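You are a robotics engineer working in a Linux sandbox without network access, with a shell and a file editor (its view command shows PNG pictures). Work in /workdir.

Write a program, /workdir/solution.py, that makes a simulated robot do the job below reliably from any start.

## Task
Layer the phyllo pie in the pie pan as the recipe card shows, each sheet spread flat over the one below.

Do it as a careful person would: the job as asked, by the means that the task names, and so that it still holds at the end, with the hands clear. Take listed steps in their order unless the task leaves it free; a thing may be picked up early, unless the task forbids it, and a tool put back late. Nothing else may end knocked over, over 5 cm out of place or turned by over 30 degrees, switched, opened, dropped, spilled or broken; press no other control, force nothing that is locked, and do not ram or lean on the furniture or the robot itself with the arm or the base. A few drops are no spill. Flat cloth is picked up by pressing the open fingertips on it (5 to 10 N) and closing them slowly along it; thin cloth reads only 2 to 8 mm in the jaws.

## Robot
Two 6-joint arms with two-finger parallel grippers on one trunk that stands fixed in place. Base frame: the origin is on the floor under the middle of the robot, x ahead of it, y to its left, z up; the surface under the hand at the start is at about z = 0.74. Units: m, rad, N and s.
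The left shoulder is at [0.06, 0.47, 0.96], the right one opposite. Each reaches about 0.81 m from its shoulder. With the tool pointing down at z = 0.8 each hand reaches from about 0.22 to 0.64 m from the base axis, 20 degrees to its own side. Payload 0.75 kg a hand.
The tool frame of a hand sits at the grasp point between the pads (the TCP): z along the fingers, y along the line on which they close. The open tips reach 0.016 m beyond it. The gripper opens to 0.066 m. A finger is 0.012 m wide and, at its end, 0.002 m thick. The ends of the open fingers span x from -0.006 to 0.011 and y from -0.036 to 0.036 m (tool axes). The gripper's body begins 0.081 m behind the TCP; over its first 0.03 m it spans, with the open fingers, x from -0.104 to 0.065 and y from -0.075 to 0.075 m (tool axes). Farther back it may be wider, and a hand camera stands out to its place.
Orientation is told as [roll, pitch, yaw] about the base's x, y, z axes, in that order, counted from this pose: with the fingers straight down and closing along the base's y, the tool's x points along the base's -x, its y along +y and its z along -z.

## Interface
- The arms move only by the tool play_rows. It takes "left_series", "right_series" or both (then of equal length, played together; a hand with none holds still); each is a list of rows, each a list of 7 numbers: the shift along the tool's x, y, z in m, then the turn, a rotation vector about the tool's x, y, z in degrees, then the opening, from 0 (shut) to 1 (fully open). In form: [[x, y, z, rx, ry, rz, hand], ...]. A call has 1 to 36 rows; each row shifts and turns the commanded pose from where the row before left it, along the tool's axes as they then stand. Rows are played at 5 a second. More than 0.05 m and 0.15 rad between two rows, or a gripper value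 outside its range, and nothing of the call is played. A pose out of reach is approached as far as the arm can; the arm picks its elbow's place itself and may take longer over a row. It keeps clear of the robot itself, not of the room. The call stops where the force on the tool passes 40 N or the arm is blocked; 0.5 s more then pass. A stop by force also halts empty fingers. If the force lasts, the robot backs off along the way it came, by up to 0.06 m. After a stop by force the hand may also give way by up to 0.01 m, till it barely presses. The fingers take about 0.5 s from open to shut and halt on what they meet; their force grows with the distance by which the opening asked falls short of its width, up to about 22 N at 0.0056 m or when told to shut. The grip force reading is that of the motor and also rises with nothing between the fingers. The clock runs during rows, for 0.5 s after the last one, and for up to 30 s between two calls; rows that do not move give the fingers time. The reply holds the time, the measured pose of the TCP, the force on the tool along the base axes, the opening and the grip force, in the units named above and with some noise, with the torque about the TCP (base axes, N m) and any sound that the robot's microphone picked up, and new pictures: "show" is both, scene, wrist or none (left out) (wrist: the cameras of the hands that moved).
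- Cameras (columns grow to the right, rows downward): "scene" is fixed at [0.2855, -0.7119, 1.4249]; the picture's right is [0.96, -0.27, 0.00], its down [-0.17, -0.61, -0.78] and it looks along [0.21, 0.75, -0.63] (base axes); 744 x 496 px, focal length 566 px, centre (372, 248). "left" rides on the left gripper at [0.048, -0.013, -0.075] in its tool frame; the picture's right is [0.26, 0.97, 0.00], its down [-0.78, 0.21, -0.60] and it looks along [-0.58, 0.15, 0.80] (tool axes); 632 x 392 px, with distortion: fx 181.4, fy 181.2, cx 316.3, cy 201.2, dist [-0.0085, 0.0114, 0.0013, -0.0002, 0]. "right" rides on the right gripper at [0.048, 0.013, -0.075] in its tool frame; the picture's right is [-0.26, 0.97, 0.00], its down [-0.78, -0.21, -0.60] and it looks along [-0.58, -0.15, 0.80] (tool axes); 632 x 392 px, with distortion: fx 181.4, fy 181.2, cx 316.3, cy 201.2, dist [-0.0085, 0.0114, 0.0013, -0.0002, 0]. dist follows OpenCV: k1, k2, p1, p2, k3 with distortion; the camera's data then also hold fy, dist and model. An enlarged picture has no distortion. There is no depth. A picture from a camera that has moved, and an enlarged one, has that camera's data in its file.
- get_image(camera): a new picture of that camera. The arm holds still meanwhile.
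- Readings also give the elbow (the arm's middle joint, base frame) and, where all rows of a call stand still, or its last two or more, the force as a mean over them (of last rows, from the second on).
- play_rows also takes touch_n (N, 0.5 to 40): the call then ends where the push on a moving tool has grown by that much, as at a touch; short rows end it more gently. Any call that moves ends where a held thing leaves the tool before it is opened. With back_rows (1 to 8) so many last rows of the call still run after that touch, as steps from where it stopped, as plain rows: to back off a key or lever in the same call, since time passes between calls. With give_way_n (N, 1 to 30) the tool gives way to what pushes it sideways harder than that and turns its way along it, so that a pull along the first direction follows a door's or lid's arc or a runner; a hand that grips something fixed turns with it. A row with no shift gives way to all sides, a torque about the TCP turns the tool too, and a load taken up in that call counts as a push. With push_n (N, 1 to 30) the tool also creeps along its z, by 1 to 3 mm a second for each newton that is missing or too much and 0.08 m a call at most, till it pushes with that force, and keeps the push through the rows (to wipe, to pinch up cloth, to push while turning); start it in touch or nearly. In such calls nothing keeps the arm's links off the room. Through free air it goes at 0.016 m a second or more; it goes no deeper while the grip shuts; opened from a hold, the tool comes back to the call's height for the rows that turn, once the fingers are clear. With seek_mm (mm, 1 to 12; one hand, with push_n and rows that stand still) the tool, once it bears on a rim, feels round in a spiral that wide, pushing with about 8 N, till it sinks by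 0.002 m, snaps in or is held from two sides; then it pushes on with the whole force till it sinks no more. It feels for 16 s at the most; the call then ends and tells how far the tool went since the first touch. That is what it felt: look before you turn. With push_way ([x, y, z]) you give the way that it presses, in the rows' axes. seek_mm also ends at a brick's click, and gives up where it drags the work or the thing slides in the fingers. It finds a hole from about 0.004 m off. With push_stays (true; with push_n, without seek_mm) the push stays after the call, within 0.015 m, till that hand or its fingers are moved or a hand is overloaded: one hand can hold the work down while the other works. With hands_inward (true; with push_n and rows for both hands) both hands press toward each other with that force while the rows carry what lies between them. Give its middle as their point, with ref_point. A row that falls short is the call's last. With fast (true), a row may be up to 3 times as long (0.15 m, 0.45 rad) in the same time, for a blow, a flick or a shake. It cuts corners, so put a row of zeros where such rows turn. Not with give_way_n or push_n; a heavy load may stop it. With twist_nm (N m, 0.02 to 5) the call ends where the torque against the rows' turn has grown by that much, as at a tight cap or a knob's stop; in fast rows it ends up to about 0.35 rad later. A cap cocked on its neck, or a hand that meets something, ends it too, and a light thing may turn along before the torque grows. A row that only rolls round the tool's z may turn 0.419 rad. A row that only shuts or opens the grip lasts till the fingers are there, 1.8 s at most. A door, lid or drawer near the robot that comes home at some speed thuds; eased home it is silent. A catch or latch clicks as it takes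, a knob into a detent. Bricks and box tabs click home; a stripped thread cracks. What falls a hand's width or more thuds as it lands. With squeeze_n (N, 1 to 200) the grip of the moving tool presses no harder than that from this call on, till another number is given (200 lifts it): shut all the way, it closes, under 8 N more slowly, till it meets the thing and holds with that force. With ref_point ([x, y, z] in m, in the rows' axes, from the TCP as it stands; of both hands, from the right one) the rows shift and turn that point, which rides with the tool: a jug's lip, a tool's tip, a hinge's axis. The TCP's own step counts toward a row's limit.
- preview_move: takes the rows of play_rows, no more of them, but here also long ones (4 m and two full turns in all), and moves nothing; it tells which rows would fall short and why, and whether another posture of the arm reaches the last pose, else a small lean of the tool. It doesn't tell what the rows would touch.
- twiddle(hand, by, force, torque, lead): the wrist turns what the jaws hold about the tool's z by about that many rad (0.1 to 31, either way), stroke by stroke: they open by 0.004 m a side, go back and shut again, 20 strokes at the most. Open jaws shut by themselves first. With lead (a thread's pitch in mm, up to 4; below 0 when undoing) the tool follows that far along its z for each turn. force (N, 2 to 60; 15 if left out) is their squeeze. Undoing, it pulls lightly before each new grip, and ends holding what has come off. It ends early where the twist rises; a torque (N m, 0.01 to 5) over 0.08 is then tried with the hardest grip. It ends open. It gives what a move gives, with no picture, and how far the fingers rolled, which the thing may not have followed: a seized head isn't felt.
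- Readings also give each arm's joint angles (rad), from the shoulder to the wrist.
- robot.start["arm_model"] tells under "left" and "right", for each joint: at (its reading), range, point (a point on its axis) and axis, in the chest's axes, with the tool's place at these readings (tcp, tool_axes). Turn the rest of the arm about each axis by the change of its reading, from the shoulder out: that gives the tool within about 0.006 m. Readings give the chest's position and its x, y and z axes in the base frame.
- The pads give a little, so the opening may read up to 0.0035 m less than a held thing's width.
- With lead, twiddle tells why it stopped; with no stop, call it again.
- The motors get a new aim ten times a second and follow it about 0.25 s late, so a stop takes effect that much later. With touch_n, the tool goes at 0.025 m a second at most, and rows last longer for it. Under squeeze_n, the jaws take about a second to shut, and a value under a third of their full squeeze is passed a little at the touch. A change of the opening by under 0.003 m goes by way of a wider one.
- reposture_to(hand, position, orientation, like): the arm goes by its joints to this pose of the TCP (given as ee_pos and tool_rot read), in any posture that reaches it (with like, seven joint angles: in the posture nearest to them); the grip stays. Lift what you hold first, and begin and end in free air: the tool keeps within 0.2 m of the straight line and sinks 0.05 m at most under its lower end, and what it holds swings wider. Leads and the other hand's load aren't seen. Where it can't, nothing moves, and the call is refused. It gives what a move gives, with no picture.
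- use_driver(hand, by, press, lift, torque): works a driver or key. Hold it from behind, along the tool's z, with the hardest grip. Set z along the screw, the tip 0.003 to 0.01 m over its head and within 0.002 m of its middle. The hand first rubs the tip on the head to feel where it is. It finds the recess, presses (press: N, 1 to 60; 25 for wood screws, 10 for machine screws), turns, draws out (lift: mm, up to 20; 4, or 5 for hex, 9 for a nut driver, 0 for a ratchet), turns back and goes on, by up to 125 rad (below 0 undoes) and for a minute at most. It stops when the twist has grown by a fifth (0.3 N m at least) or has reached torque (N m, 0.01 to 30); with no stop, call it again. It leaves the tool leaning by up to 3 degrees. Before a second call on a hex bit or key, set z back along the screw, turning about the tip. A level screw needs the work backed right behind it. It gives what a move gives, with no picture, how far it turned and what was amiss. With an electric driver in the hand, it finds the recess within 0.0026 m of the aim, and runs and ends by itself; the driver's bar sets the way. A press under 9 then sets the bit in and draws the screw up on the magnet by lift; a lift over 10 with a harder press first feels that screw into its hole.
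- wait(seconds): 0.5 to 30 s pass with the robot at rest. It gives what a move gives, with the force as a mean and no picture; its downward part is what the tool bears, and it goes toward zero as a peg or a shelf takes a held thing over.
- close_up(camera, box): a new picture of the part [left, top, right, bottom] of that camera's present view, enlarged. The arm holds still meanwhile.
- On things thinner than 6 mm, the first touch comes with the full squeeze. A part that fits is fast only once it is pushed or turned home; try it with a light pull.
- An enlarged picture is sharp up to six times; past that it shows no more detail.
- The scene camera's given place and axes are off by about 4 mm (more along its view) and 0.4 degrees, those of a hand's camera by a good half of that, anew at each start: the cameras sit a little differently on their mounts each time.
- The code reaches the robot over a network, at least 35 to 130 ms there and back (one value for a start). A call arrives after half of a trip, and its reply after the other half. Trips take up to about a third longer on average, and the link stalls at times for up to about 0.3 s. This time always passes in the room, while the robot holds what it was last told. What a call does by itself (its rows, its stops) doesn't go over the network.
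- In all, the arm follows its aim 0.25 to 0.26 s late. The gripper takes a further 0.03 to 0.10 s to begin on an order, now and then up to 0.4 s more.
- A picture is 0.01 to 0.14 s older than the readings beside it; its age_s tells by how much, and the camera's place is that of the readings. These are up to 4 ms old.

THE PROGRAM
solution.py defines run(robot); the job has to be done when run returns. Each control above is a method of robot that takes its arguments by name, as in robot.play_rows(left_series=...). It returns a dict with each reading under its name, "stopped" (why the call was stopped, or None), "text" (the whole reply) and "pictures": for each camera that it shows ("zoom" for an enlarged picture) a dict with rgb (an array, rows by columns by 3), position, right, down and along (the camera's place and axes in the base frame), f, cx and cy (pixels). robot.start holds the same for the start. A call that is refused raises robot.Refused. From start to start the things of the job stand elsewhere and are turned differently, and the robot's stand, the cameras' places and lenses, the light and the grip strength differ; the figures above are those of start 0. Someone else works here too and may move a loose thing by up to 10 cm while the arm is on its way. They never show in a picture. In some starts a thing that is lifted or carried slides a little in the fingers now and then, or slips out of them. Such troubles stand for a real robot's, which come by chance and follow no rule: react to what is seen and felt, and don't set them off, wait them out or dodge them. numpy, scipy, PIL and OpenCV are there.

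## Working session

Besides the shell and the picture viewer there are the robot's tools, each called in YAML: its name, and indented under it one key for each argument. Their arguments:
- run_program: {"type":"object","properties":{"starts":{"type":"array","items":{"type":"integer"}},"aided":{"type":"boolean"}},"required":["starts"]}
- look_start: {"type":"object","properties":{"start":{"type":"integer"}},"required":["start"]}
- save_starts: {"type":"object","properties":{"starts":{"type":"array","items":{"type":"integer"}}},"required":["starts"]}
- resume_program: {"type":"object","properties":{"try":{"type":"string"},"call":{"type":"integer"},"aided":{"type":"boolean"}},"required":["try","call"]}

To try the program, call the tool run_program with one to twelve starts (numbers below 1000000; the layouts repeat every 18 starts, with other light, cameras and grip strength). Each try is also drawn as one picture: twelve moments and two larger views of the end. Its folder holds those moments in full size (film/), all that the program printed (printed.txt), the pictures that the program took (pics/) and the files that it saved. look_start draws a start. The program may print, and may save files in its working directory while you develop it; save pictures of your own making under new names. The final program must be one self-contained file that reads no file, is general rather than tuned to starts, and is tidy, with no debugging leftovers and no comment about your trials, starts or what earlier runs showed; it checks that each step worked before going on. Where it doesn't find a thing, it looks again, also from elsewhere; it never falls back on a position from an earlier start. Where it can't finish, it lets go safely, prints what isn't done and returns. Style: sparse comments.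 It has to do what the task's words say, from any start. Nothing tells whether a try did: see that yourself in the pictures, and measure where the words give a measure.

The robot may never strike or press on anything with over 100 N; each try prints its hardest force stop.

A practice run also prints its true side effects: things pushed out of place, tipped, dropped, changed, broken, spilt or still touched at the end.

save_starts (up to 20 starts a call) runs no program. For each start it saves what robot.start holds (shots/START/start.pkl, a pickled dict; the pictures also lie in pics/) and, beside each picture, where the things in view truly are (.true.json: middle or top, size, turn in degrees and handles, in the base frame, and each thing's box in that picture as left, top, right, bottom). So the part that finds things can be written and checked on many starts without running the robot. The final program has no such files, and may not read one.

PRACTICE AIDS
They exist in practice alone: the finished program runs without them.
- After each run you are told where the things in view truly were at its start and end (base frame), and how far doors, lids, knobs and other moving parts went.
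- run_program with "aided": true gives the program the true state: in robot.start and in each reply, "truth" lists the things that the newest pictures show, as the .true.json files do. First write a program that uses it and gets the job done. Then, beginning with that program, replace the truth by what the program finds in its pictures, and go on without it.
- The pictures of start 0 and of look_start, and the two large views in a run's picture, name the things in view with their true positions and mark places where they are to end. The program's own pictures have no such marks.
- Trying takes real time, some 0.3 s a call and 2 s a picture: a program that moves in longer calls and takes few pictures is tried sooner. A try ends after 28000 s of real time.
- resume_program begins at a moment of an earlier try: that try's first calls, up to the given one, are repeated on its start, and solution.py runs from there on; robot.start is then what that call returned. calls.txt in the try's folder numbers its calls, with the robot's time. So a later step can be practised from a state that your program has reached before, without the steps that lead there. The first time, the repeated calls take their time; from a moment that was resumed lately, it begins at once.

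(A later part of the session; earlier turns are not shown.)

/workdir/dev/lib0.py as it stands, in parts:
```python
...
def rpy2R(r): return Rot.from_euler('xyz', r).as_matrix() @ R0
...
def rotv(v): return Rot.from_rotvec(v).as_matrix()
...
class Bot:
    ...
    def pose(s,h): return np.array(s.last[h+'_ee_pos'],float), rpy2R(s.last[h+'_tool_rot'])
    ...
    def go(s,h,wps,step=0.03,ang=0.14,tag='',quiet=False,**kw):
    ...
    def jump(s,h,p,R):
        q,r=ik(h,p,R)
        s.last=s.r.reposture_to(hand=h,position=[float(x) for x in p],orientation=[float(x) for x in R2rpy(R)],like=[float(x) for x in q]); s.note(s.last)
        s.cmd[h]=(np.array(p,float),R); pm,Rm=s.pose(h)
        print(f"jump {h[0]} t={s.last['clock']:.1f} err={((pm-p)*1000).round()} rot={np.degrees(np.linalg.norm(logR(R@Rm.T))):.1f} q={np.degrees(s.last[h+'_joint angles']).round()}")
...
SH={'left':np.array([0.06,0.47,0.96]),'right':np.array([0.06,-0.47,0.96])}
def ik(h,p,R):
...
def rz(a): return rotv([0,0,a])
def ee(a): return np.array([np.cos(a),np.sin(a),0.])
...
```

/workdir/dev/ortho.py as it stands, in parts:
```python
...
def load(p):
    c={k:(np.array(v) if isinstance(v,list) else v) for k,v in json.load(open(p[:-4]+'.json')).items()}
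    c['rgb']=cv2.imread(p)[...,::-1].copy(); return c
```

View /workdir/pics/a.png

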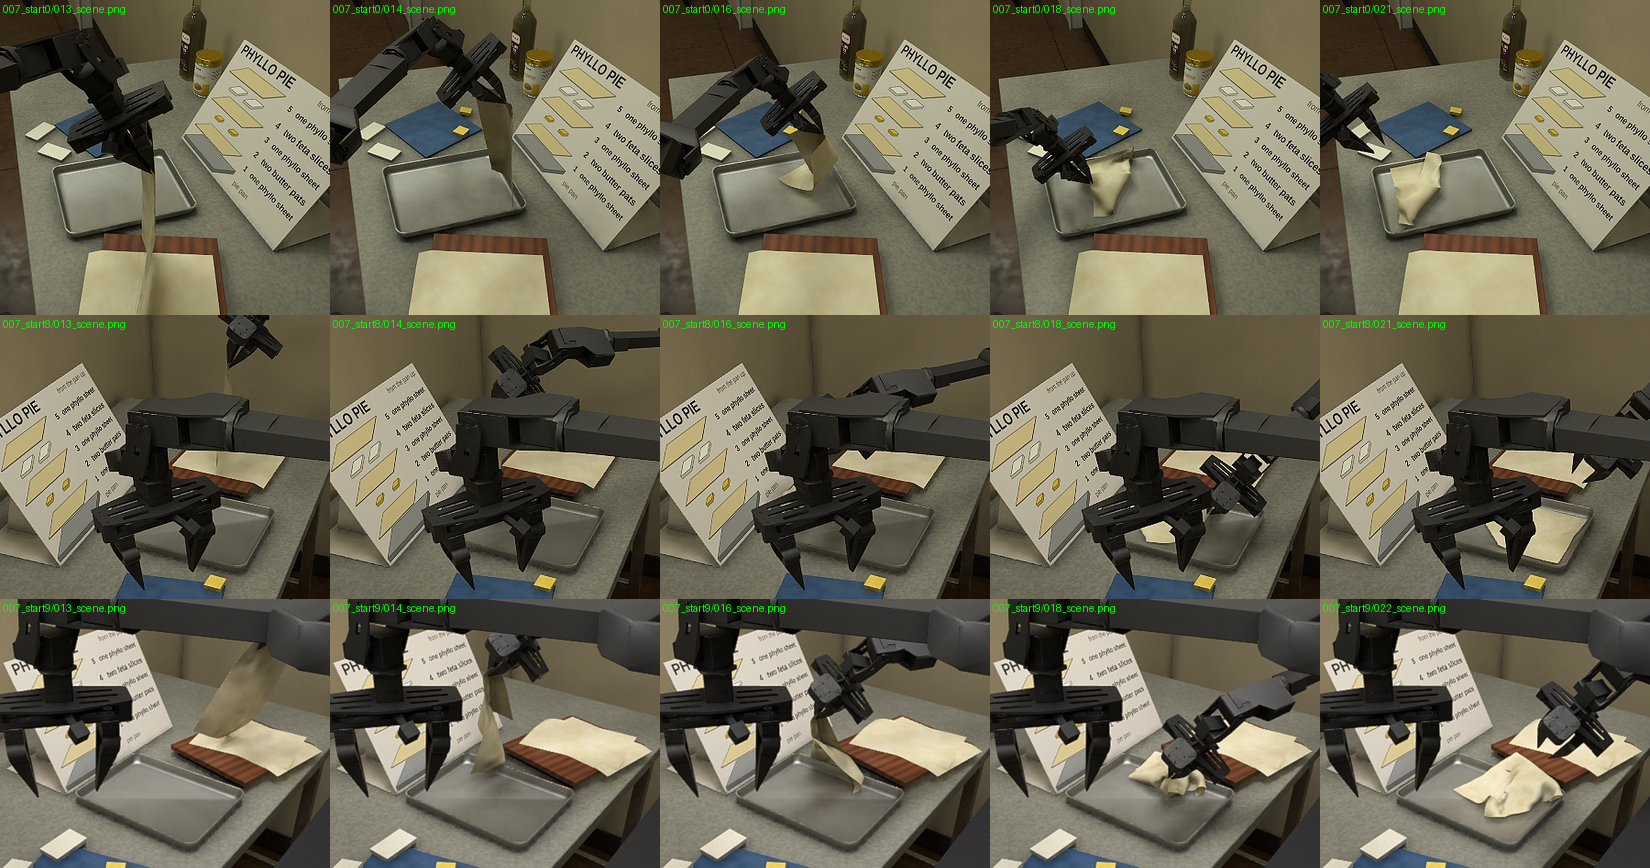

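```bash
cd /workdir; cat >> dev/lib0.py <<'E'
def fk(h,q):
    s=1 if h=='right' else -1
    az=s*q[0]; a=q[1]+0.197; f=q[1]+q[3]
    Rz=rz(az); W=SH[h]+Rz@(0.3059*np.array([np.sin(a),0,np.cos(a)])+0.3*np.array([np.sin(f),0,np.cos(f)]))
    R=Rz@rotv([0,f,0])@Rot.from_euler('ZYZ',[s*q[4],q[5],s*q[6]]).as_matrix()
    return W+0.1997*R[:,2],R
E
cat > dev/e6.py <<'E'
def run(robot):
    b=Bot(robot); rng=np.random.default_rng(int(robot.start['left_ee_pos'][1]*1e4))
    log=[]
    for h in ('right','left'):
        s=1 if h=='right' else -1
        o='left' if h=='right' else 'right'
        b.jump(o,[0.3,0.5*s,1.05],rpy2R([0,0,0]))
        R=rpy2R([0,-0.4,0]); b.jump(h,[0.4,-0.2*s,0.95],R)
        for i in range(26):
            p0,R0_=b.cmd[h]; q0,_=ik(h,p0,R0_)
            for _ in range(200):
                sc=rng.choice([0.01,0.03,0.1])
                p=p0+rng.normal(size=3)*sc; R=rotv(rng.normal(size=3)*sc*2.5)@R0_
                q,r=ik(h,p,R)
                if 0.3<p[0]<0.58 and -0.35<p[1]*s<0.12 and 0.86<p[2]<1.05 and r<0.595 and 0.4<q[5]<1.9 and abs(q[4])<1.6 and abs(q[6])<2.6 and R[2,2]<-0.3: break
            else: continue
            b.go(h,[(p,R)],quiet=True)
            log.append((h,q0,q,np.array(b.last[h+'_joint angles']),b.pose(h),b.cmd[h],b.last[h+'_ft_force']))
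    pickle.dump(log,open('log.pkl','wb'))
E
cat dev/lib0.py dev/e6.py > solution.py
```

```text
(no output)
```

run_program:
  starts: [0,3,9]

```text
start 0: the program ran to its end; ended at 59 s after 56 calls; force stops 0; side effects: none; picture: runs/008_start0/film.png
truly, at the start (base frame, m): half phyllo sheet middle [0.427, -0.329, 0.77], its own corners [[0.341, -0.206, 0.763], [0.284, -0.375, 0.763], [0.513, -0.452, 0.77], [0.57, -0.283, 0.77]], 100% lying open; half phyllo sheet middle [0.438, -0.296, 0.77], its own corners [[0.352, -0.173, 0.762], [0.295, -0.342, 0.763], [0.524, -0.419, 0.771], [0.581, -0.25, 0.77]], 100% lying open; half phyllo sheet middle [0.449, -0.263, 0.77], its own corners [[0.363, -0.14, 0.762], [0.306, -0.309, 0.764], [0.536, -0.386, 0.771], [0.592, -0.217, 0.77]], 100% lying open; butter pat middle [0.549, 0.219, 0.753], turned -139.0 degrees; butter pat middle [0.591, 0.322, 0.749], turned 65.0 degrees; feta slice middle [0.332, 0.189, 0.745], turned 46.0 degrees; feta slice middle [0.307, 0.293, 0.745], turned -49.0 degrees; pie pan middle [0.462, -0.002, 0.752], turned -89.0 degrees; filling board middle [0.48, 0.271, 0.744], turned -65.0 degrees; dough board middle [0.457, -0.302, 0.755], turned -109.0 degrees
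truly, at the end (base frame, m): half phyllo sheet middle [0.427, -0.329, 0.77], its own corners [[0.341, -0.206, 0.763], [0.284, -0.375, 0.763], [0.513, -0.452, 0.77], [0.57, -0.283, 0.77]], 100% lying open; half phyllo sheet middle [0.438, -0.296, 0.77], its own corners [[0.352, -0.173, 0.762], [0.295, -0.342, 0.763], [0.524, -0.419, 0.771], [0.581, -0.25, 0.77]], 100% lying open; half phyllo sheet middle [0.449, -0.263, 0.77], its own corners [[0.363, -0.14, 0.762], [0.306, -0.309, 0.764], [0.536, -0.386, 0.771], [0.592, -0.217, 0.77]], 100% lying open; butter pat middle [0.549, 0.219, 0.753], turned -139.0 degrees; butter pat middle [0.591, 0.322, 0.749], turned 65.0 degrees; feta slice middle [0.332, 0.189, 0.745], turned 46.0 degrees; feta slice middle [0.307, 0.293, 0.745], turned -49.0 degrees; pie pan middle [0.462, -0.002, 0.752], turned -89.0 degrees; filling board middle [0.48, 0.271, 0.744], turned -65.0 degrees; recipe card middle [0.792, -0.036, 0.873], turned -85.0 degrees; dough board middle [0.457, -0.302, 0.755], turned -109.0 degrees; sesame tin middle [0.845, 0.39, 0.804], turned -80.0 degrees
jump l t=1.6 err=[ 2. -0. -4.] rot=0.6 q=[ -7. -21.   0. 114.   0.  88.  -7.]
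jump r t=3.2 err=[ -2.  -0. -12.] rot=2.0 q=[ 46.   9.   0. 105. -20.  53.  56.]
jump r t=31.0 err=[ 3.  2. -4.] rot=0.8 q=[ -7. -21.   0. 114.   0.  88.  -7.]
jump l t=32.8 err=[-4.  4. -6.] rot=1.5 q=[ 46.   8.   0. 106. -20.  53.  56.]

start 3: the program ran to its end; ended at 64 s after 56 calls; force stops 0; side effects: none; picture: runs/008_start3/film.png
truly, at the start (base frame, m): half phyllo sheet middle [0.517, -0.382, 0.77], its own corners [[0.376, -0.333, 0.763], [0.429, -0.503, 0.763], [0.66, -0.431, 0.77], [0.607, -0.261, 0.77]], 100% lying open; half phyllo sheet middle [0.507, -0.349, 0.77], its own corners [[0.366, -0.299, 0.762], [0.418, -0.469, 0.763], [0.649, -0.398, 0.771], [0.597, -0.228, 0.77]], 100% lying open; half phyllo sheet middle [0.497, -0.315, 0.77], its own corners [[0.356, -0.266, 0.762], [0.408, -0.436, 0.764], [0.639, -0.364, 0.771], [0.586, -0.194, 0.77]], 100% lying open; butter pat middle [0.624, 0.325, 0.753], turned 116.0 degrees; butter pat middle [0.519, 0.259, 0.753], turned 132.0 degrees; feta slice middle [0.625, 0.245, 0.753], turned 126.0 degrees; feta slice middle [0.362, 0.304, 0.745], turned -155.0 degrees; pie pan middle [0.516, -0.031, 0.752], turned -88.0 degrees; dough board middle [0.526, -0.343, 0.755], turned -73.0 degrees
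truly, at the end (base frame, m): half phyllo sheet middle [0.517, -0.382, 0.77], its own corners [[0.376, -0.333, 0.763], [0.429, -0.503, 0.763], [0.66, -0.431, 0.77], [0.607, -0.261, 0.77]], 100% lying open; half phyllo sheet middle [0.507, -0.349, 0.77], its own corners [[0.366, -0.299, 0.762], [0.418, -0.469, 0.763], [0.649, -0.398, 0.771], [0.597, -0.228, 0.77]], 100% lying open; half phyllo sheet middle [0.497, -0.315, 0.77], its own corners [[0.356, -0.266, 0.762], [0.408, -0.436, 0.764], [0.639, -0.364, 0.771], [0.586, -0.194, 0.77]], 100% lying open; butter pat middle [0.624, 0.325, 0.753], turned 116.0 degrees; butter pat middle [0.519, 0.259, 0.753], turned 132.0 degrees; feta slice middle [0.625, 0.245, 0.753], turned 126.0 degrees; feta slice middle [0.362, 0.304, 0.745], turned -155.0 degrees; pie pan middle [0.516, -0.031, 0.752], turned -88.0 degrees; filling board middle [0.553, 0.24, 0.744], turned -85.0 degrees; dough board middle [0.526, -0.343, 0.755], turned -73.0 degrees; sesame tin middle [0.895, 0.34, 0.804], turned -80.0 degrees; olive oil bottle middle [0.885, 0.45, 0.885], turned -77.0 degrees
jump l t=1.6 err=[ 1.  1. -3.] rot=0.8 q=[ -7. -21.   0. 114.  -0.  88.  -7.]
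jump r t=3.2 err=[ -3.   0. -13.] rot=2.1 q=[ 46.   9.   0. 105. -20.  53.  56.]
jump r t=33.8 err=[-1. -0. -8.] rot=1.4 q=[ -7. -21.   0. 115.  -0.  88.  -7.]
jump l t=35.6 err=[-4.  4. -7.] rot=1.5 q=[ 46.   8.   0. 106. -20.  53.  56.]

start 9: the program ran to its end; ended at 58 s after 56 calls; force stops 0; side effects: none; picture: runs/008_start9/film.png
truly, at the start (base frame, m): half phyllo sheet middle [0.419, -0.274, 0.77], its own corners [[0.321, -0.162, 0.763], [0.283, -0.336, 0.763], [0.519, -0.387, 0.77], [0.557, -0.213, 0.77]], 100% lying open; half phyllo sheet middle [0.427, -0.24, 0.77], its own corners [[0.328, -0.128, 0.762], [0.29, -0.302, 0.763], [0.527, -0.353, 0.771], [0.564, -0.179, 0.77]], 100% lying open; half phyllo sheet middle [0.434, -0.206, 0.77], its own corners [[0.336, -0.094, 0.762], [0.298, -0.267, 0.764], [0.534, -0.319, 0.771], [0.572, -0.145, 0.77]], 100% lying open; butter pat middle [0.422, 0.287, 0.753], turned 123.0 degrees; butter pat middle [0.341, 0.454, 0.749], turned 131.0 degrees; feta slice middle [0.561, 0.405, 0.75], turned 12.0 degrees; feta slice middle [0.541, 0.29, 0.753], turned 178.0 degrees; pie pan middle [0.492, 0.047, 0.752], turned -89.0 degrees; filling board middle [0.45, 0.359, 0.744], turned -75.0 degrees; dough board middle [0.446, -0.244, 0.755], turned -102.0 degrees
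truly, at the end (base frame, m): half phyllo sheet middle [0.419, -0.274, 0.77], its own corners [[0.321, -0.162, 0.763], [0.283, -0.336, 0.763], [0.519, -0.387, 0.77], [0.557, -0.213, 0.77]], 100% lying open; half phyllo sheet middle [0.427, -0.24, 0.77], its own corners [[0.328, -0.128, 0.762], [0.29, -0.302, 0.763], [0.527, -0.353, 0.771], [0.564, -0.179, 0.77]], 100% lying open; half phyllo sheet middle [0.434, -0.206, 0.77], its own corners [[0.336, -0.094, 0.762], [0.298, -0.267, 0.764], [0.534, -0.319, 0.771], [0.572, -0.145, 0.77]], 100% lying open; butter pat middle [0.422, 0.287, 0.753], turned 123.0 degrees; butter pat middle [0.341, 0.454, 0.749], turned 131.0 degrees; feta slice middle [0.561, 0.405, 0.75], turned 12.0 degrees; feta slice middle [0.541, 0.29, 0.753], turned 178.0 degrees; pie pan middle [0.492, 0.047, 0.752], turned -89.0 degrees; filling board middle [0.45, 0.359, 0.744], turned -75.0 degrees; recipe card middle [0.759, -0.056, 0.873], turned -90.0 degrees; dough board middle [0.446, -0.244, 0.755], turned -102.0 degrees
jump l t=1.7 err=[ 1. -0. -4.] rot=1.0 q=[ -7. -21.   0. 114.  -0.  88.  -7.]
jump r t=3.6 err=[ -1.   1. -12.] rot=1.9 q=[ 46.  10.   0. 105. -20.  53.  56.]
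jump r t=31.0 err=[ 2.  0. -3.] rot=0.7 q=[ -7. -21.   0. 114.  -0.  88.  -7.]
jump l t=32.8 err=[-4.  4. -7.] rot=1.5 q=[ 46.   8.   0. 106. -20.  53.  56.]
```

```bash
cd /workdir; ls runs/008_start0; cat > dev/t3.py <<'E'
import sys; sys.path.insert(0,'dev')
from lib0 import *
from PIL import Image, ImageDraw
im=Image.new('RGB',(1500,520),'white'); d=ImageDraw.Draw(im)
col={0:'red',3:'green',9:'blue'}
for s in (0,3,9):
    L=pickle.load(open(f'runs/008_start{s}/log.pkl','rb'))
    for h,q0,q,qm,pm,pc,F in L:
        qi,_=ik(h,*pm)
        for k,j in enumerate([0,1,3,4,5,6]):
            x=np.clip(np.degrees(q[j]-q0[j]),-10,10)*11+125+250*k; y=130+260*(h=='left')-np.degrees(qi[j]-q[j])*50
            d.ellipse([x-2,y-2,x+2,y+2],fill=col[s])
    print(s,np.degrees(np.array([ik(l[0],*l[4])[0]-l[3] for l in L])).mean(0),np.degrees(np.array([ik(l[0],*l[4])[0]-l[3] for l in L])).std(0))
for k in range(6):
    d.line([125+250*k,0,125+250*k,520],fill='gray'); d.line([250*k,0,250*k,520],fill='black')
for y in (130,390):
    d.line([0,y,1500,y],fill='gray'); d.line([0,y-50,1500,y-50],fill='#ddd'); d.line([0,y+50,1500,y+50],fill='#ddd')
im.save('pics/a.png')
E
python3 dev/t3.py
```

```text
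calls.txt
film
film.png
log.pkl
pics
printed.txt
solution.py
0 [ 0.0089 -0.062   0.      0.0837 -0.0312 -0.0556  0.0537] [0.0403 0.0409 0.     0.0533 0.0696 0.0506 0.0734]
3 [ 0.0017 -0.0687  0.      0.096  -0.0463 -0.0425  0.0878] [0.0396 0.048  0.     0.0652 0.0646 0.0699 0.0714]
9 [ 0.0093 -0.0647  0.      0.0862 -0.0464 -0.0392  0.0893] [0.039  0.0575 0.     0.083  0.0552 0.0764 0.0795]
```

View /workdir/pics/a.png

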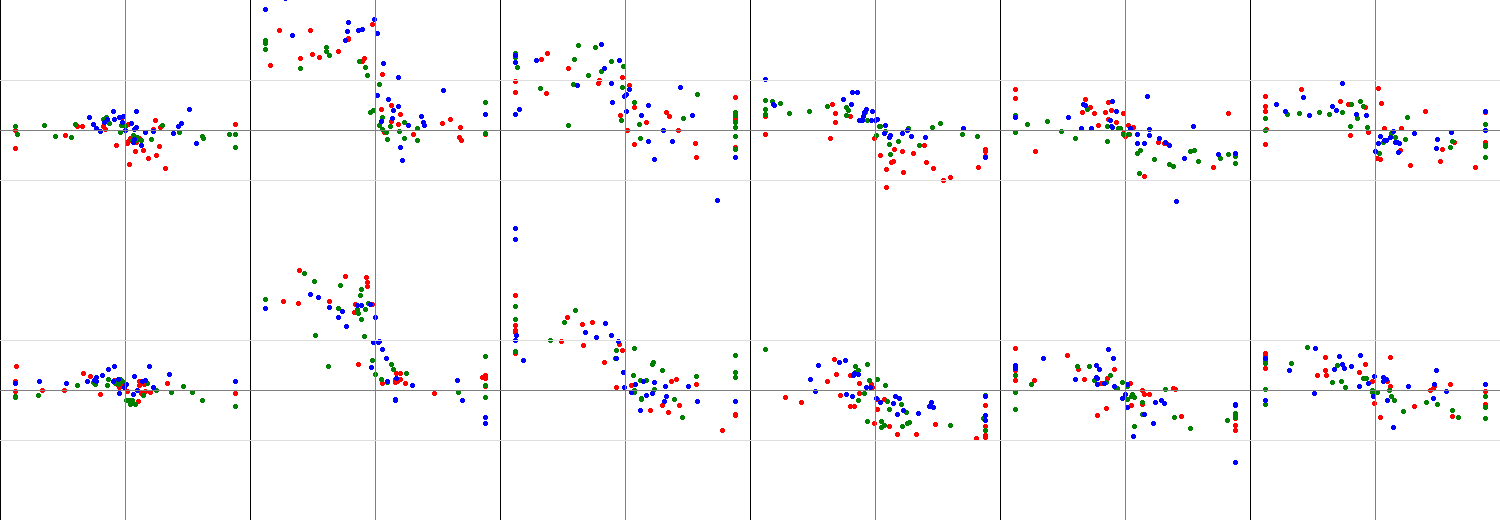

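```bash
cd /workdir; cat > dev/t3.py <<'E'
import sys; sys.path.insert(0,'dev')
from lib0 import *
for s in (0,3,9):
  L=pickle.load(open(f'runs/008_start{s}/log.pkl','rb'))
  for j in (1,3):
    for sg in (-1,1):
      X=[];Y=[]
      for h,q0,q,qm,pm,pc,F in L:
        qi,_=ik(h,*pm); e=ee(q[0]*(1 if h=='right' else -1)); W=pc[0]-0.1*pc[1][:,2]-SH[h]
        r=W@e; el=0.3059*np.sin(q[1]+.197)
        if sg*np.degrees(q[j]-q0[j])>2: X.append([r if j==1 else r-el,1]); Y.append(np.degrees(qi[j]-q[j]))
      X=np.array(X);Y=np.array(Y); c=np.linalg.lstsq(X,Y,rcond=None)[0]
      print(s,j,sg,len(Y),c,'std',(Y-X@c).std().round(2),'ratio',(Y/X[:,0]).mean().round(2),X[:,0].min().round(2),X[:,0].max().round(2))
E
python3 dev/t3.py
```

```text
0 1 -1 14 [3.5734 0.1894] std 0.25 ratio 4.01 0.35 0.52
0 1 1 18 [0.1464 0.0323] std 0.16 ratio 0.21 0.41 0.57
0 3 -1 21 [0.8007 0.9343] std 0.31 ratio 3.95 0.24 0.34
0 3 1 19 [ 0.7649 -0.3312] std 0.38 ratio -0.44 0.22 0.32
3 1 -1 14 [1.9022 0.753 ] std 0.44 ratio 3.59 0.36 0.6
3 1 1 12 [ 0.7038 -0.2479] std 0.27 ratio 0.2 0.4 0.61
3 3 -1 17 [ 5.1014 -0.2109] std 0.36 ratio 4.31 0.2 0.35
3 3 1 18 [ 6.0383 -1.4721] std 0.28 ratio 0.64 0.21 0.34
9 1 -1 13 [3.2324 0.4189] std 0.25 ratio 4.2 0.35 0.57
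9 1 1 15 [ 1.4308 -0.6282] std 0.47 ratio 0.13 0.38 0.58
9 3 -1 15 [11.2635 -1.787 ] std 0.94 ratio 5.06 0.22 0.32
9 3 1 17 [-4.3567  1.1494] std 0.46 ratio -0.38 0.23 0.32
```

```bash
cd /workdir; ls; ls dev runs; cat dev/lib0.py
```

```text
dev
pics
runs
shots
solution.py
start0
tab.py
dev:
e1.py
e2.py
e3.py
e4.py
e5.py
e6.py
lib0.py
mont.py
ortho.py
t1.py
t2.py
t3.py
truth.py

runs:
002_start9
003_start0
004_start0
005_start0
006_start0
006_start13
007_start0
007_start8
007_start9
008_start0
008_start3
008_start9
import time, pickle
import numpy as np, cv2
from scipy.spatial.transform import Rotation as Rot
np.set_printoptions(precision=4, suppress=True, linewidth=170)
R0 = np.diag([-1., 1., -1.])
def rpy2R(r): return Rot.from_euler('xyz', r).as_matrix() @ R0
def R2rpy(R): return Rot.from_matrix(R @ R0).as_euler('xyz')
def rotv(v): return Rot.from_rotvec(v).as_matrix()
def logR(R): return Rot.from_matrix(R).as_rotvec()
def unit(v): v=np.asarray(v,float); return v/np.linalg.norm(v)
def frame(z, y):
    z=unit(z); y=np.asarray(y,float); y=unit(y-z*(y@z)); return np.column_stack([np.cross(y,z),y,z])

class Bot:
    def __init__(s, robot):
        s.r=robot; s.last=robot.start
        s.cmd={h:s.pose(h) for h in ('left','right')}
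        s.open={h:min(1.,robot.start[h+'_width']/0.066) for h in ('left','right')}
    def pose(s,h): return np.array(s.last[h+'_ee_pos'],float), rpy2R(s.last[h+'_tool_rot'])
    def rows(s,h,wps,step=0.03,ang=0.14):
        p,R=s.cmd[h]; o=s.open[h]; out=[]
        for w in wps:
            p1=p if w[0] is None else np.array(w[0],float); R1=R if w[1] is None else w[1]
            o1=w[2] if len(w)>2 and w[2] is not None else o
            rv=logR(R.T@R1)
            n=max(1,int(np.ceil(max(np.linalg.norm(p1-p)/step,np.linalg.norm(rv)/ang))),w[3] if len(w)>3 else 1)
            d=(p1-p)/n; o0=o
            for i in range(n):
                o=o0+(o1-o0)*(i+1)/n
                out.append([*(R.T@d),*np.degrees(rv/n),float(np.clip(o,0,1))]); R=R@rotv(rv/n)
            p=p1;R=R1
        return [[float(x) for x in r] for r in out],(p,R),o
    def note(s,rep):
        ex=[l for l in rep['text'].split('\n') if not l.startswith(('left_','right_','chest','clock','left joints','right joints','pictures','truth'))]
        if ex: print('   MSG',' | '.join(ex)[:400])
        return ex
    def go(s,h,wps,step=0.03,ang=0.14,tag='',quiet=False,**kw):
        rows,c,o=s.rows(h,wps,step,ang)
        show=kw.pop('show',None)
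        for i in range(0,len(rows),36):
            if show and i+36>=len(rows): kw['show']=show
            s.last=s.r.play_rows(**{h+'_series':rows[i:i+36]},**kw)
            ex=s.note(s.last)
            if s.last['stopped']: break
        s.cmd[h]=c; s.open[h]=o
        p,R=s.pose(h)
        if not quiet: print(f"{tag} {h[0]} t={s.last['clock']:.1f} p={p} err={((p-c[0])*1000).round()} rot={np.degrees(np.linalg.norm(logR(R@c[1].T))):.1f} F={s.last[h+'_ft_force']} w={s.last[h+'_width']}")
        if s.last['stopped'] or np.linalg.norm(p-c[0])>0.035: s.cmd[h]=(p,R); print('   resync')
        return s.last
    def jump(s,h,p,R):
        q,r=ik(h,p,R)
        s.last=s.r.reposture_to(hand=h,position=[float(x) for x in p],orientation=[float(x) for x in R2rpy(R)],like=[float(x) for x in q]); s.note(s.last)
        s.cmd[h]=(np.array(p,float),R); pm,Rm=s.pose(h)
        print(f"jump {h[0]} t={s.last['clock']:.1f} err={((pm-p)*1000).round()} rot={np.degrees(np.linalg.norm(logR(R@Rm.T))):.1f} q={np.degrees(s.last[h+'_joint angles']).round()}")
def things(rep,name): return [t for t in rep['truth'] if name in t['name']] if isinstance(rep['truth'],list) else [t for t in rep['truth']['things'] if name in t['name']]
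UP=np.array([0,0,1.])
def zoom(robot,cam,P,half):
    d=np.asarray(P)-cam['position']; z=d@cam['along']
    u=cam['f']*(d@cam['right'])/z+cam['cx']; v=cam['f']*(d@cam['down'])/z+cam['cy']; r=cam['f']*half/z
    r=min(r,240); u=np.clip(u,r*1.5,744-r*1.5); v=np.clip(v,r,496-r)
    return robot.close_up(camera='scene',box=[int(u-r*1.5),int(v-r),int(u+r*1.5),int(v+r)])
def sheetinfo(rep,tag=''):
    for t in things(rep,'sheet'): print('   ',tag,t['centre'],t['own_corners'],t['lies_open'],t['top_z'])
def edgeR(u,phi,side=1):
    z=np.cos(phi)*u-np.sin(phi)*UP
    return frame(z,side*UP)
SH={'left':np.array([0.06,0.47,0.96]),'right':np.array([0.06,-0.47,0.96])}
def ik(h,p,R):
    d=np.asarray(p)-0.1997*R[:,2]-SH[h]; az=np.arctan2(d[1],d[0]); r=np.linalg.norm(d)
    L1,L2=0.3059,0.300; rr=min(r,L1+L2-1e-4)
    pol=np.arccos(d[2]/r); a1=np.arccos((L1*L1+rr*rr-L2*L2)/(2*L1*rr)); a2=np.arccos((L2*L2+rr*rr-L1*L1)/(2*L2*rr))
    q1=pol-a1-0.197; f=pol+a2
    M=Rot.from_euler('ZY',[az,f]).as_matrix().T@R
    q4,q5,q6=Rot.from_matrix(M).as_euler('ZYZ')
    s=1 if h=='right' else -1
    return np.array([s*az,q1,0,f-q1,s*q4,q5,s*q6]),r
def rz(a): return rotv([0,0,a])
def ee(a): return np.array([np.cos(a),np.sin(a),0.])
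def edge(az,pitch):
    e=ee(az); z=np.cos(pitch)*e-np.sin(pitch)*UP; y=-(np.sin(pitch)*e+np.cos(pitch)*UP)
    return np.column_stack([np.cross(y,z),y,z])
def box(x,y,z): return np.array(np.meshgrid(np.linspace(*x,3),np.linspace(*y,7),np.linspace(*z,3))).reshape(3,-1).T
BODY=np.vstack([box((-.02,.025),(-.075,.075),(-.105,-.081)),box((-.104,-.02),(-.025,.025),(-.125,-.081)),box((.03,.065),(-.005,.03),(-.1,-.07)),box((-.03,.03),(-.03,.03),(-.2,-.1)),box((-.015,.03),(-.06,.06),(-.08,-.045))])
def clear(p,R):
    P=p+BODY@R.T; dx=P[:,0]-0.172; dz=P[:,2]-0.83
    d=np.where((dx>0)&(dz>0),np.hypot(dx,dz),np.maximum(dx,dz))
    return d.min(),P[:,2].min()
rad=np.radians
def settle(b,h,p,R,tol=0.0012,n=3,**kw):
    for i in range(n):
        pm,Rm=b.pose(h); e=p-pm
        if np.linalg.norm(e)<tol or np.linalg.norm(e)>0.02 or np.linalg.norm(b.cmd[h][0]+e-p)>0.016: break
        b.go(h,[(b.cmd[h][0]+e,rotv(0.7*logR(R@Rm.T))@b.cmd[h][1]),(None,None)],tag='  settle',**kw)
def tipR(tip,R,w=0.,lower=True): return np.asarray(tip)-0.016*R[:,2]-R[:,1]*w/2
def short(rep):
    for t in things(rep,'sheet'):
        print('    ',t['centre'],t['own_corners'],t['lies_open'])
def inpan(rep,pan):
    y=rad((pan['yaw']+180)%180-90); u=ee(y); v=np.cross(UP,u)
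    for t in things(rep,'sheet'):
        k=np.array(t['own_corners'])-pan['centre']
        if abs(k.mean(0)@v)<0.12:
            d=k[3]-k[0]+k[2]-k[1]
            print('   INPAN',(np.c_[k@u,k@v,k[:,2]+0.012]*1000).round().astype(int).tolist(),'mid',(np.array([k.mean(0)@u,k.mean(0)@v])*1000).round(),'ang',round(np.degrees(np.arctan2(d@v,d@u)),1),t['lies_open'])

def reach(h,p,R,m=0.592):
    d=p-0.1997*R[:,2]-SH[h]; r=np.linalg.norm(d)
    return p-d/r*max(0,r-m)
def topsheet(rep,near):
    return min(things(rep,'sheet'),key=lambda t:np.linalg.norm(np.array(t['centre'])-near))
def pile(rep):
    for t in things(rep,'sheet'):
        k=np.array(t['own_corners']); d=k[3]-k[0]+k[2]-k[1]
        print('      A',k[0],'B',k[1],'mid',t['centre'],'yaw %.1f'%np.degrees(np.arctan2(d[1],d[0])),t['lies_open'])
def fk(h,q):
    s=1 if h=='right' else -1
    az=s*q[0]; a=q[1]+0.197; f=q[1]+q[3]
    Rz=rz(az); W=SH[h]+Rz@(0.3059*np.array([np.sin(a),0,np.cos(a)])+0.3*np.array([np.sin(f),0,np.cos(f)]))
    R=Rz@rotv([0,f,0])@Rot.from_euler('ZYZ',[s*q[4],q[5],s*q[6]]).as_matrix()
    return W+0.1997*R[:,2],R
```

```bash
cd /workdir; cat dev/e5.py; echo ------; cat dev/e6.py; echo ------; cat dev/truth.py; echo -----; cat dev/ortho.py; echo ----; cat dev/mont.py; cat tab.py
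```

```text
def run(robot):
    b=Bot(robot); cam=robot.start['pictures']['scene']; H='right'; t0=time.time()
    pan=things(robot.start,'pan')[0]; py=rad((pan['yaw']+180)%180-90); pu=ee(py); pv=np.cross(UP,pu); pc=np.array(pan['centre'])*[1,1,0]
    b.jump('left',[0.36,0.45,1.05],rpy2R([0,0,rad(-40)]))
    sh=sorted(things(robot.start,'sheet'),key=lambda t:-t['centre'][1])[0]
    k=np.array(sh['own_corners']); d=k[3]-k[0]; y=np.arctan2(d[1],d[0]); K=k[0]*[1,1,0]; u=ee(y); v=np.cross(UP,u)
    R=edge(y,rad(45)); w=0.04
    def P(a,c,z,w): return tipR(K+a*u+c*v+z*UP,R,w)
    b.jump(H,P(-0.015,-0.014,0.88,w),R)
    p=P(-0.012,-0.014,0.75,w)
    b.go(H,[(p+0.03*UP,R,w/0.066),(p,R)],step=0.02); settle(b,H,p,R)
    off=b.cmd[H][0]-b.pose(H)[0]
    b.go(H,[(P(0.015,-0.014,0.75,w)+off,R)],step=0.008)
    b.go(H,[(P(0.02,-0.014,0.78,w)+off,R)],step=0.008); pile(b.last)
    b.go(H,[(P(0.022,-0.089,0.78,w)+off,R)],step=0.008,show='both'); pile(b.last)
    b.go(H,[(P(0.022,-0.089,0.785,0)+off,R,0,4),(None,None,0,2)]); pile(b.last)
    T=K+0.022*u-0.089*v
    R1=edge(y,rad(60))
    b.go(H,[(tipR(T+0.01*u+0.82*UP,R),R),(tipR(T+0.05*u+0.92*UP,R),R),(tipR(T+0.10*u+1.03*UP,R1),R1)],step=0.02,show='both'); pile(b.last)
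    Tn=pc-0.10*pu
    for j,(s,h,ph) in enumerate([(0.24,0.28,45),(0.235,0.22,45),(0.20,0.17,50),(0.13,0.12,55),(0.06,0.07,55),(0.0,0.03,55)]):
        R2=edge(py,rad(ph)); p=reach(H,tipR(Tn+s*pu+(0.745+h)*UP,R2),R2)
        b.go(H,[(p,R2)],step=0.015,**({'show':'scene'} if j in (0,2,4) else {})); inpan(b.last,pan)
    settle(b,H,p,R2)
    b.go(H,[(None,None,0.4,3)]); inpan(b.last,pan)
    b.go(H,[(b.cmd[H][0]-0.025*pu+0.015*UP,None),(b.cmd[H][0]-0.025*pu+0.15*UP,None)],step=0.015,show='both'); inpan(b.last,pan)
    print('real',t0,time.time()-t0)
------
def run(robot):
    b=Bot(robot); rng=np.random.default_rng(int(robot.start['left_ee_pos'][1]*1e4))
    log=[]
    for h in ('right','left'):
        s=1 if h=='right' else -1
        o='left' if h=='right' else 'right'
        b.jump(o,[0.3,0.5*s,1.05],rpy2R([0,0,0]))
        R=rpy2R([0,-0.4,0]); b.jump(h,[0.4,-0.2*s,0.95],R)
        for i in range(26):
            p0,R0_=b.cmd[h]; q0,_=ik(h,p0,R0_)
            for _ in range(200):
                sc=rng.choice([0.01,0.03,0.1])
                p=p0+rng.normal(size=3)*sc; R=rotv(rng.normal(size=3)*sc*2.5)@R0_
                q,r=ik(h,p,R)
                if 0.3<p[0]<0.58 and -0.35<p[1]*s<0.12 and 0.86<p[2]<1.05 and r<0.595 and 0.4<q[5]<1.9 and abs(q[4])<1.6 and abs(q[6])<2.6 and R[2,2]<-0.3: break
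            else: continue
            b.go(h,[(p,R)],quiet=True)
            log.append((h,q0,q,np.array(b.last[h+'_joint angles']),b.pose(h),b.cmd[h],b.last[h+'_ft_force']))
    pickle.dump(log,open('log.pkl','wb'))
------
import json,numpy as np
def layout(s):
    T={}
    for c in ['scene','left','right']:
        for t in json.load(open(f'/workdir/shots/{s}/pics/000_{c}.true.json'))['things']:
            T[(t['name'],tuple(t['centre']))]=t
    return list(T.values())
-----
import numpy as np, cv2, pickle, json
def proj(c,P):
    d=np.asarray(P,float)-c['position']; z=d@c['along']; x=d@c['right']/z; y=d@c['down']/z
    if 'dist' in c:
        k1,k2,p1,p2,k3=c['dist']; r=x*x+y*y; s=1+k1*r+k2*r*r+k3*r**3
        x,y=x*s+2*p1*x*y+p2*(r+2*x*x),y*s+p1*(r+2*y*y)+2*p2*x*y
    return np.stack([c['f']*x+c['cx'],c.get('fy',c['f'])*y+c['cy']],-1)
def ortho(c,z,x0=-0.2,x1=0.9,y0=-0.7,y1=0.8,res=0.002):
    X,Y=np.meshgrid(np.arange(x1,x0,-res),np.arange(y1,y0,-res),indexing='ij')
    uv=proj(c,np.stack([X,Y,np.full_like(X,z)],-1)).astype(np.float32)
    return cv2.remap(c['rgb'],uv[...,0]-.5,uv[...,1]-.5,cv2.INTER_LINEAR)
def load(p):
    c={k:(np.array(v) if isinstance(v,list) else v) for k,v in json.load(open(p[:-4]+'.json')).items()}
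    c['rgb']=cv2.imread(p)[...,::-1].copy(); return c
----
import sys
from PIL import Image, ImageDraw
# usage: mont.py out cols width files...   (file may be path:l,t,r,b)
out,cols,W=sys.argv[1],int(sys.argv[2]),int(sys.argv[3])
ims=[]
for f in sys.argv[4:]:
    p,_,c=f.partition(':')
    im=Image.open(p).convert('RGB')
    if c: im=im.crop(tuple(map(int,c.split(','))))
    im=im.resize((W,int(im.height*W/im.width)),Image.LANCZOS)
    ImageDraw.Draw(im).text((3,3),'/'.join(p.split('/')[-3::2]) if p.count('/')>1 else p,fill=(0,255,0))
    ims.append(im)
rows=[ims[i:i+cols] for i in range(0,len(ims),cols)]
H=[max(i.height for i in r) for r in rows]
M=Image.new('RGB',(W*cols,sum(H)));y=0
for r,h in zip(rows,H):
    for j,i in enumerate(r): M.paste(i,(j*W,y))
    y+=h
M.save(out)
import json,pickle,numpy as np
for s in range(18):
    st=pickle.load(open(f'shots/{s}/start.pkl','rb'))
    T={}
    for c in ['scene','left','right']:
        for t in json.load(open(f'shots/{s}/pics/000_{c}.true.json'))['things']:
            T[(t['name'],tuple(t['centre']))]=t
    print('==',s,'cam',st['pictures']['scene']['position'],round(st['pictures']['scene']['f']),'L',st['left_ee_pos'],'R',st['right_ee_pos'],st['chest position'])
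    o=[]
    for (n,c),t in sorted(T.items()):
        if 'sheet' in n:
            k=np.array(t['own_corners']);d=k[3]-k[0]
            o.append(f"sh {c[0]:.3f},{c[1]:.3f} {np.degrees(np.arctan2(d[1],d[0])):.0f} {np.linalg.norm(d):.3f}x{np.linalg.norm(k[1]-k[0]):.3f}")
        else: o.append(f"{n[:6]} {c[0]:.3f},{c[1]:.3f},{c[2]:.3f} y{t['yaw']:.0f}"+(f" t{t['tilt']}" if t['tilt'] else '')+(f" {t['size']}" if s in (1,2) else ''))
    print(' | '.join(o))
```

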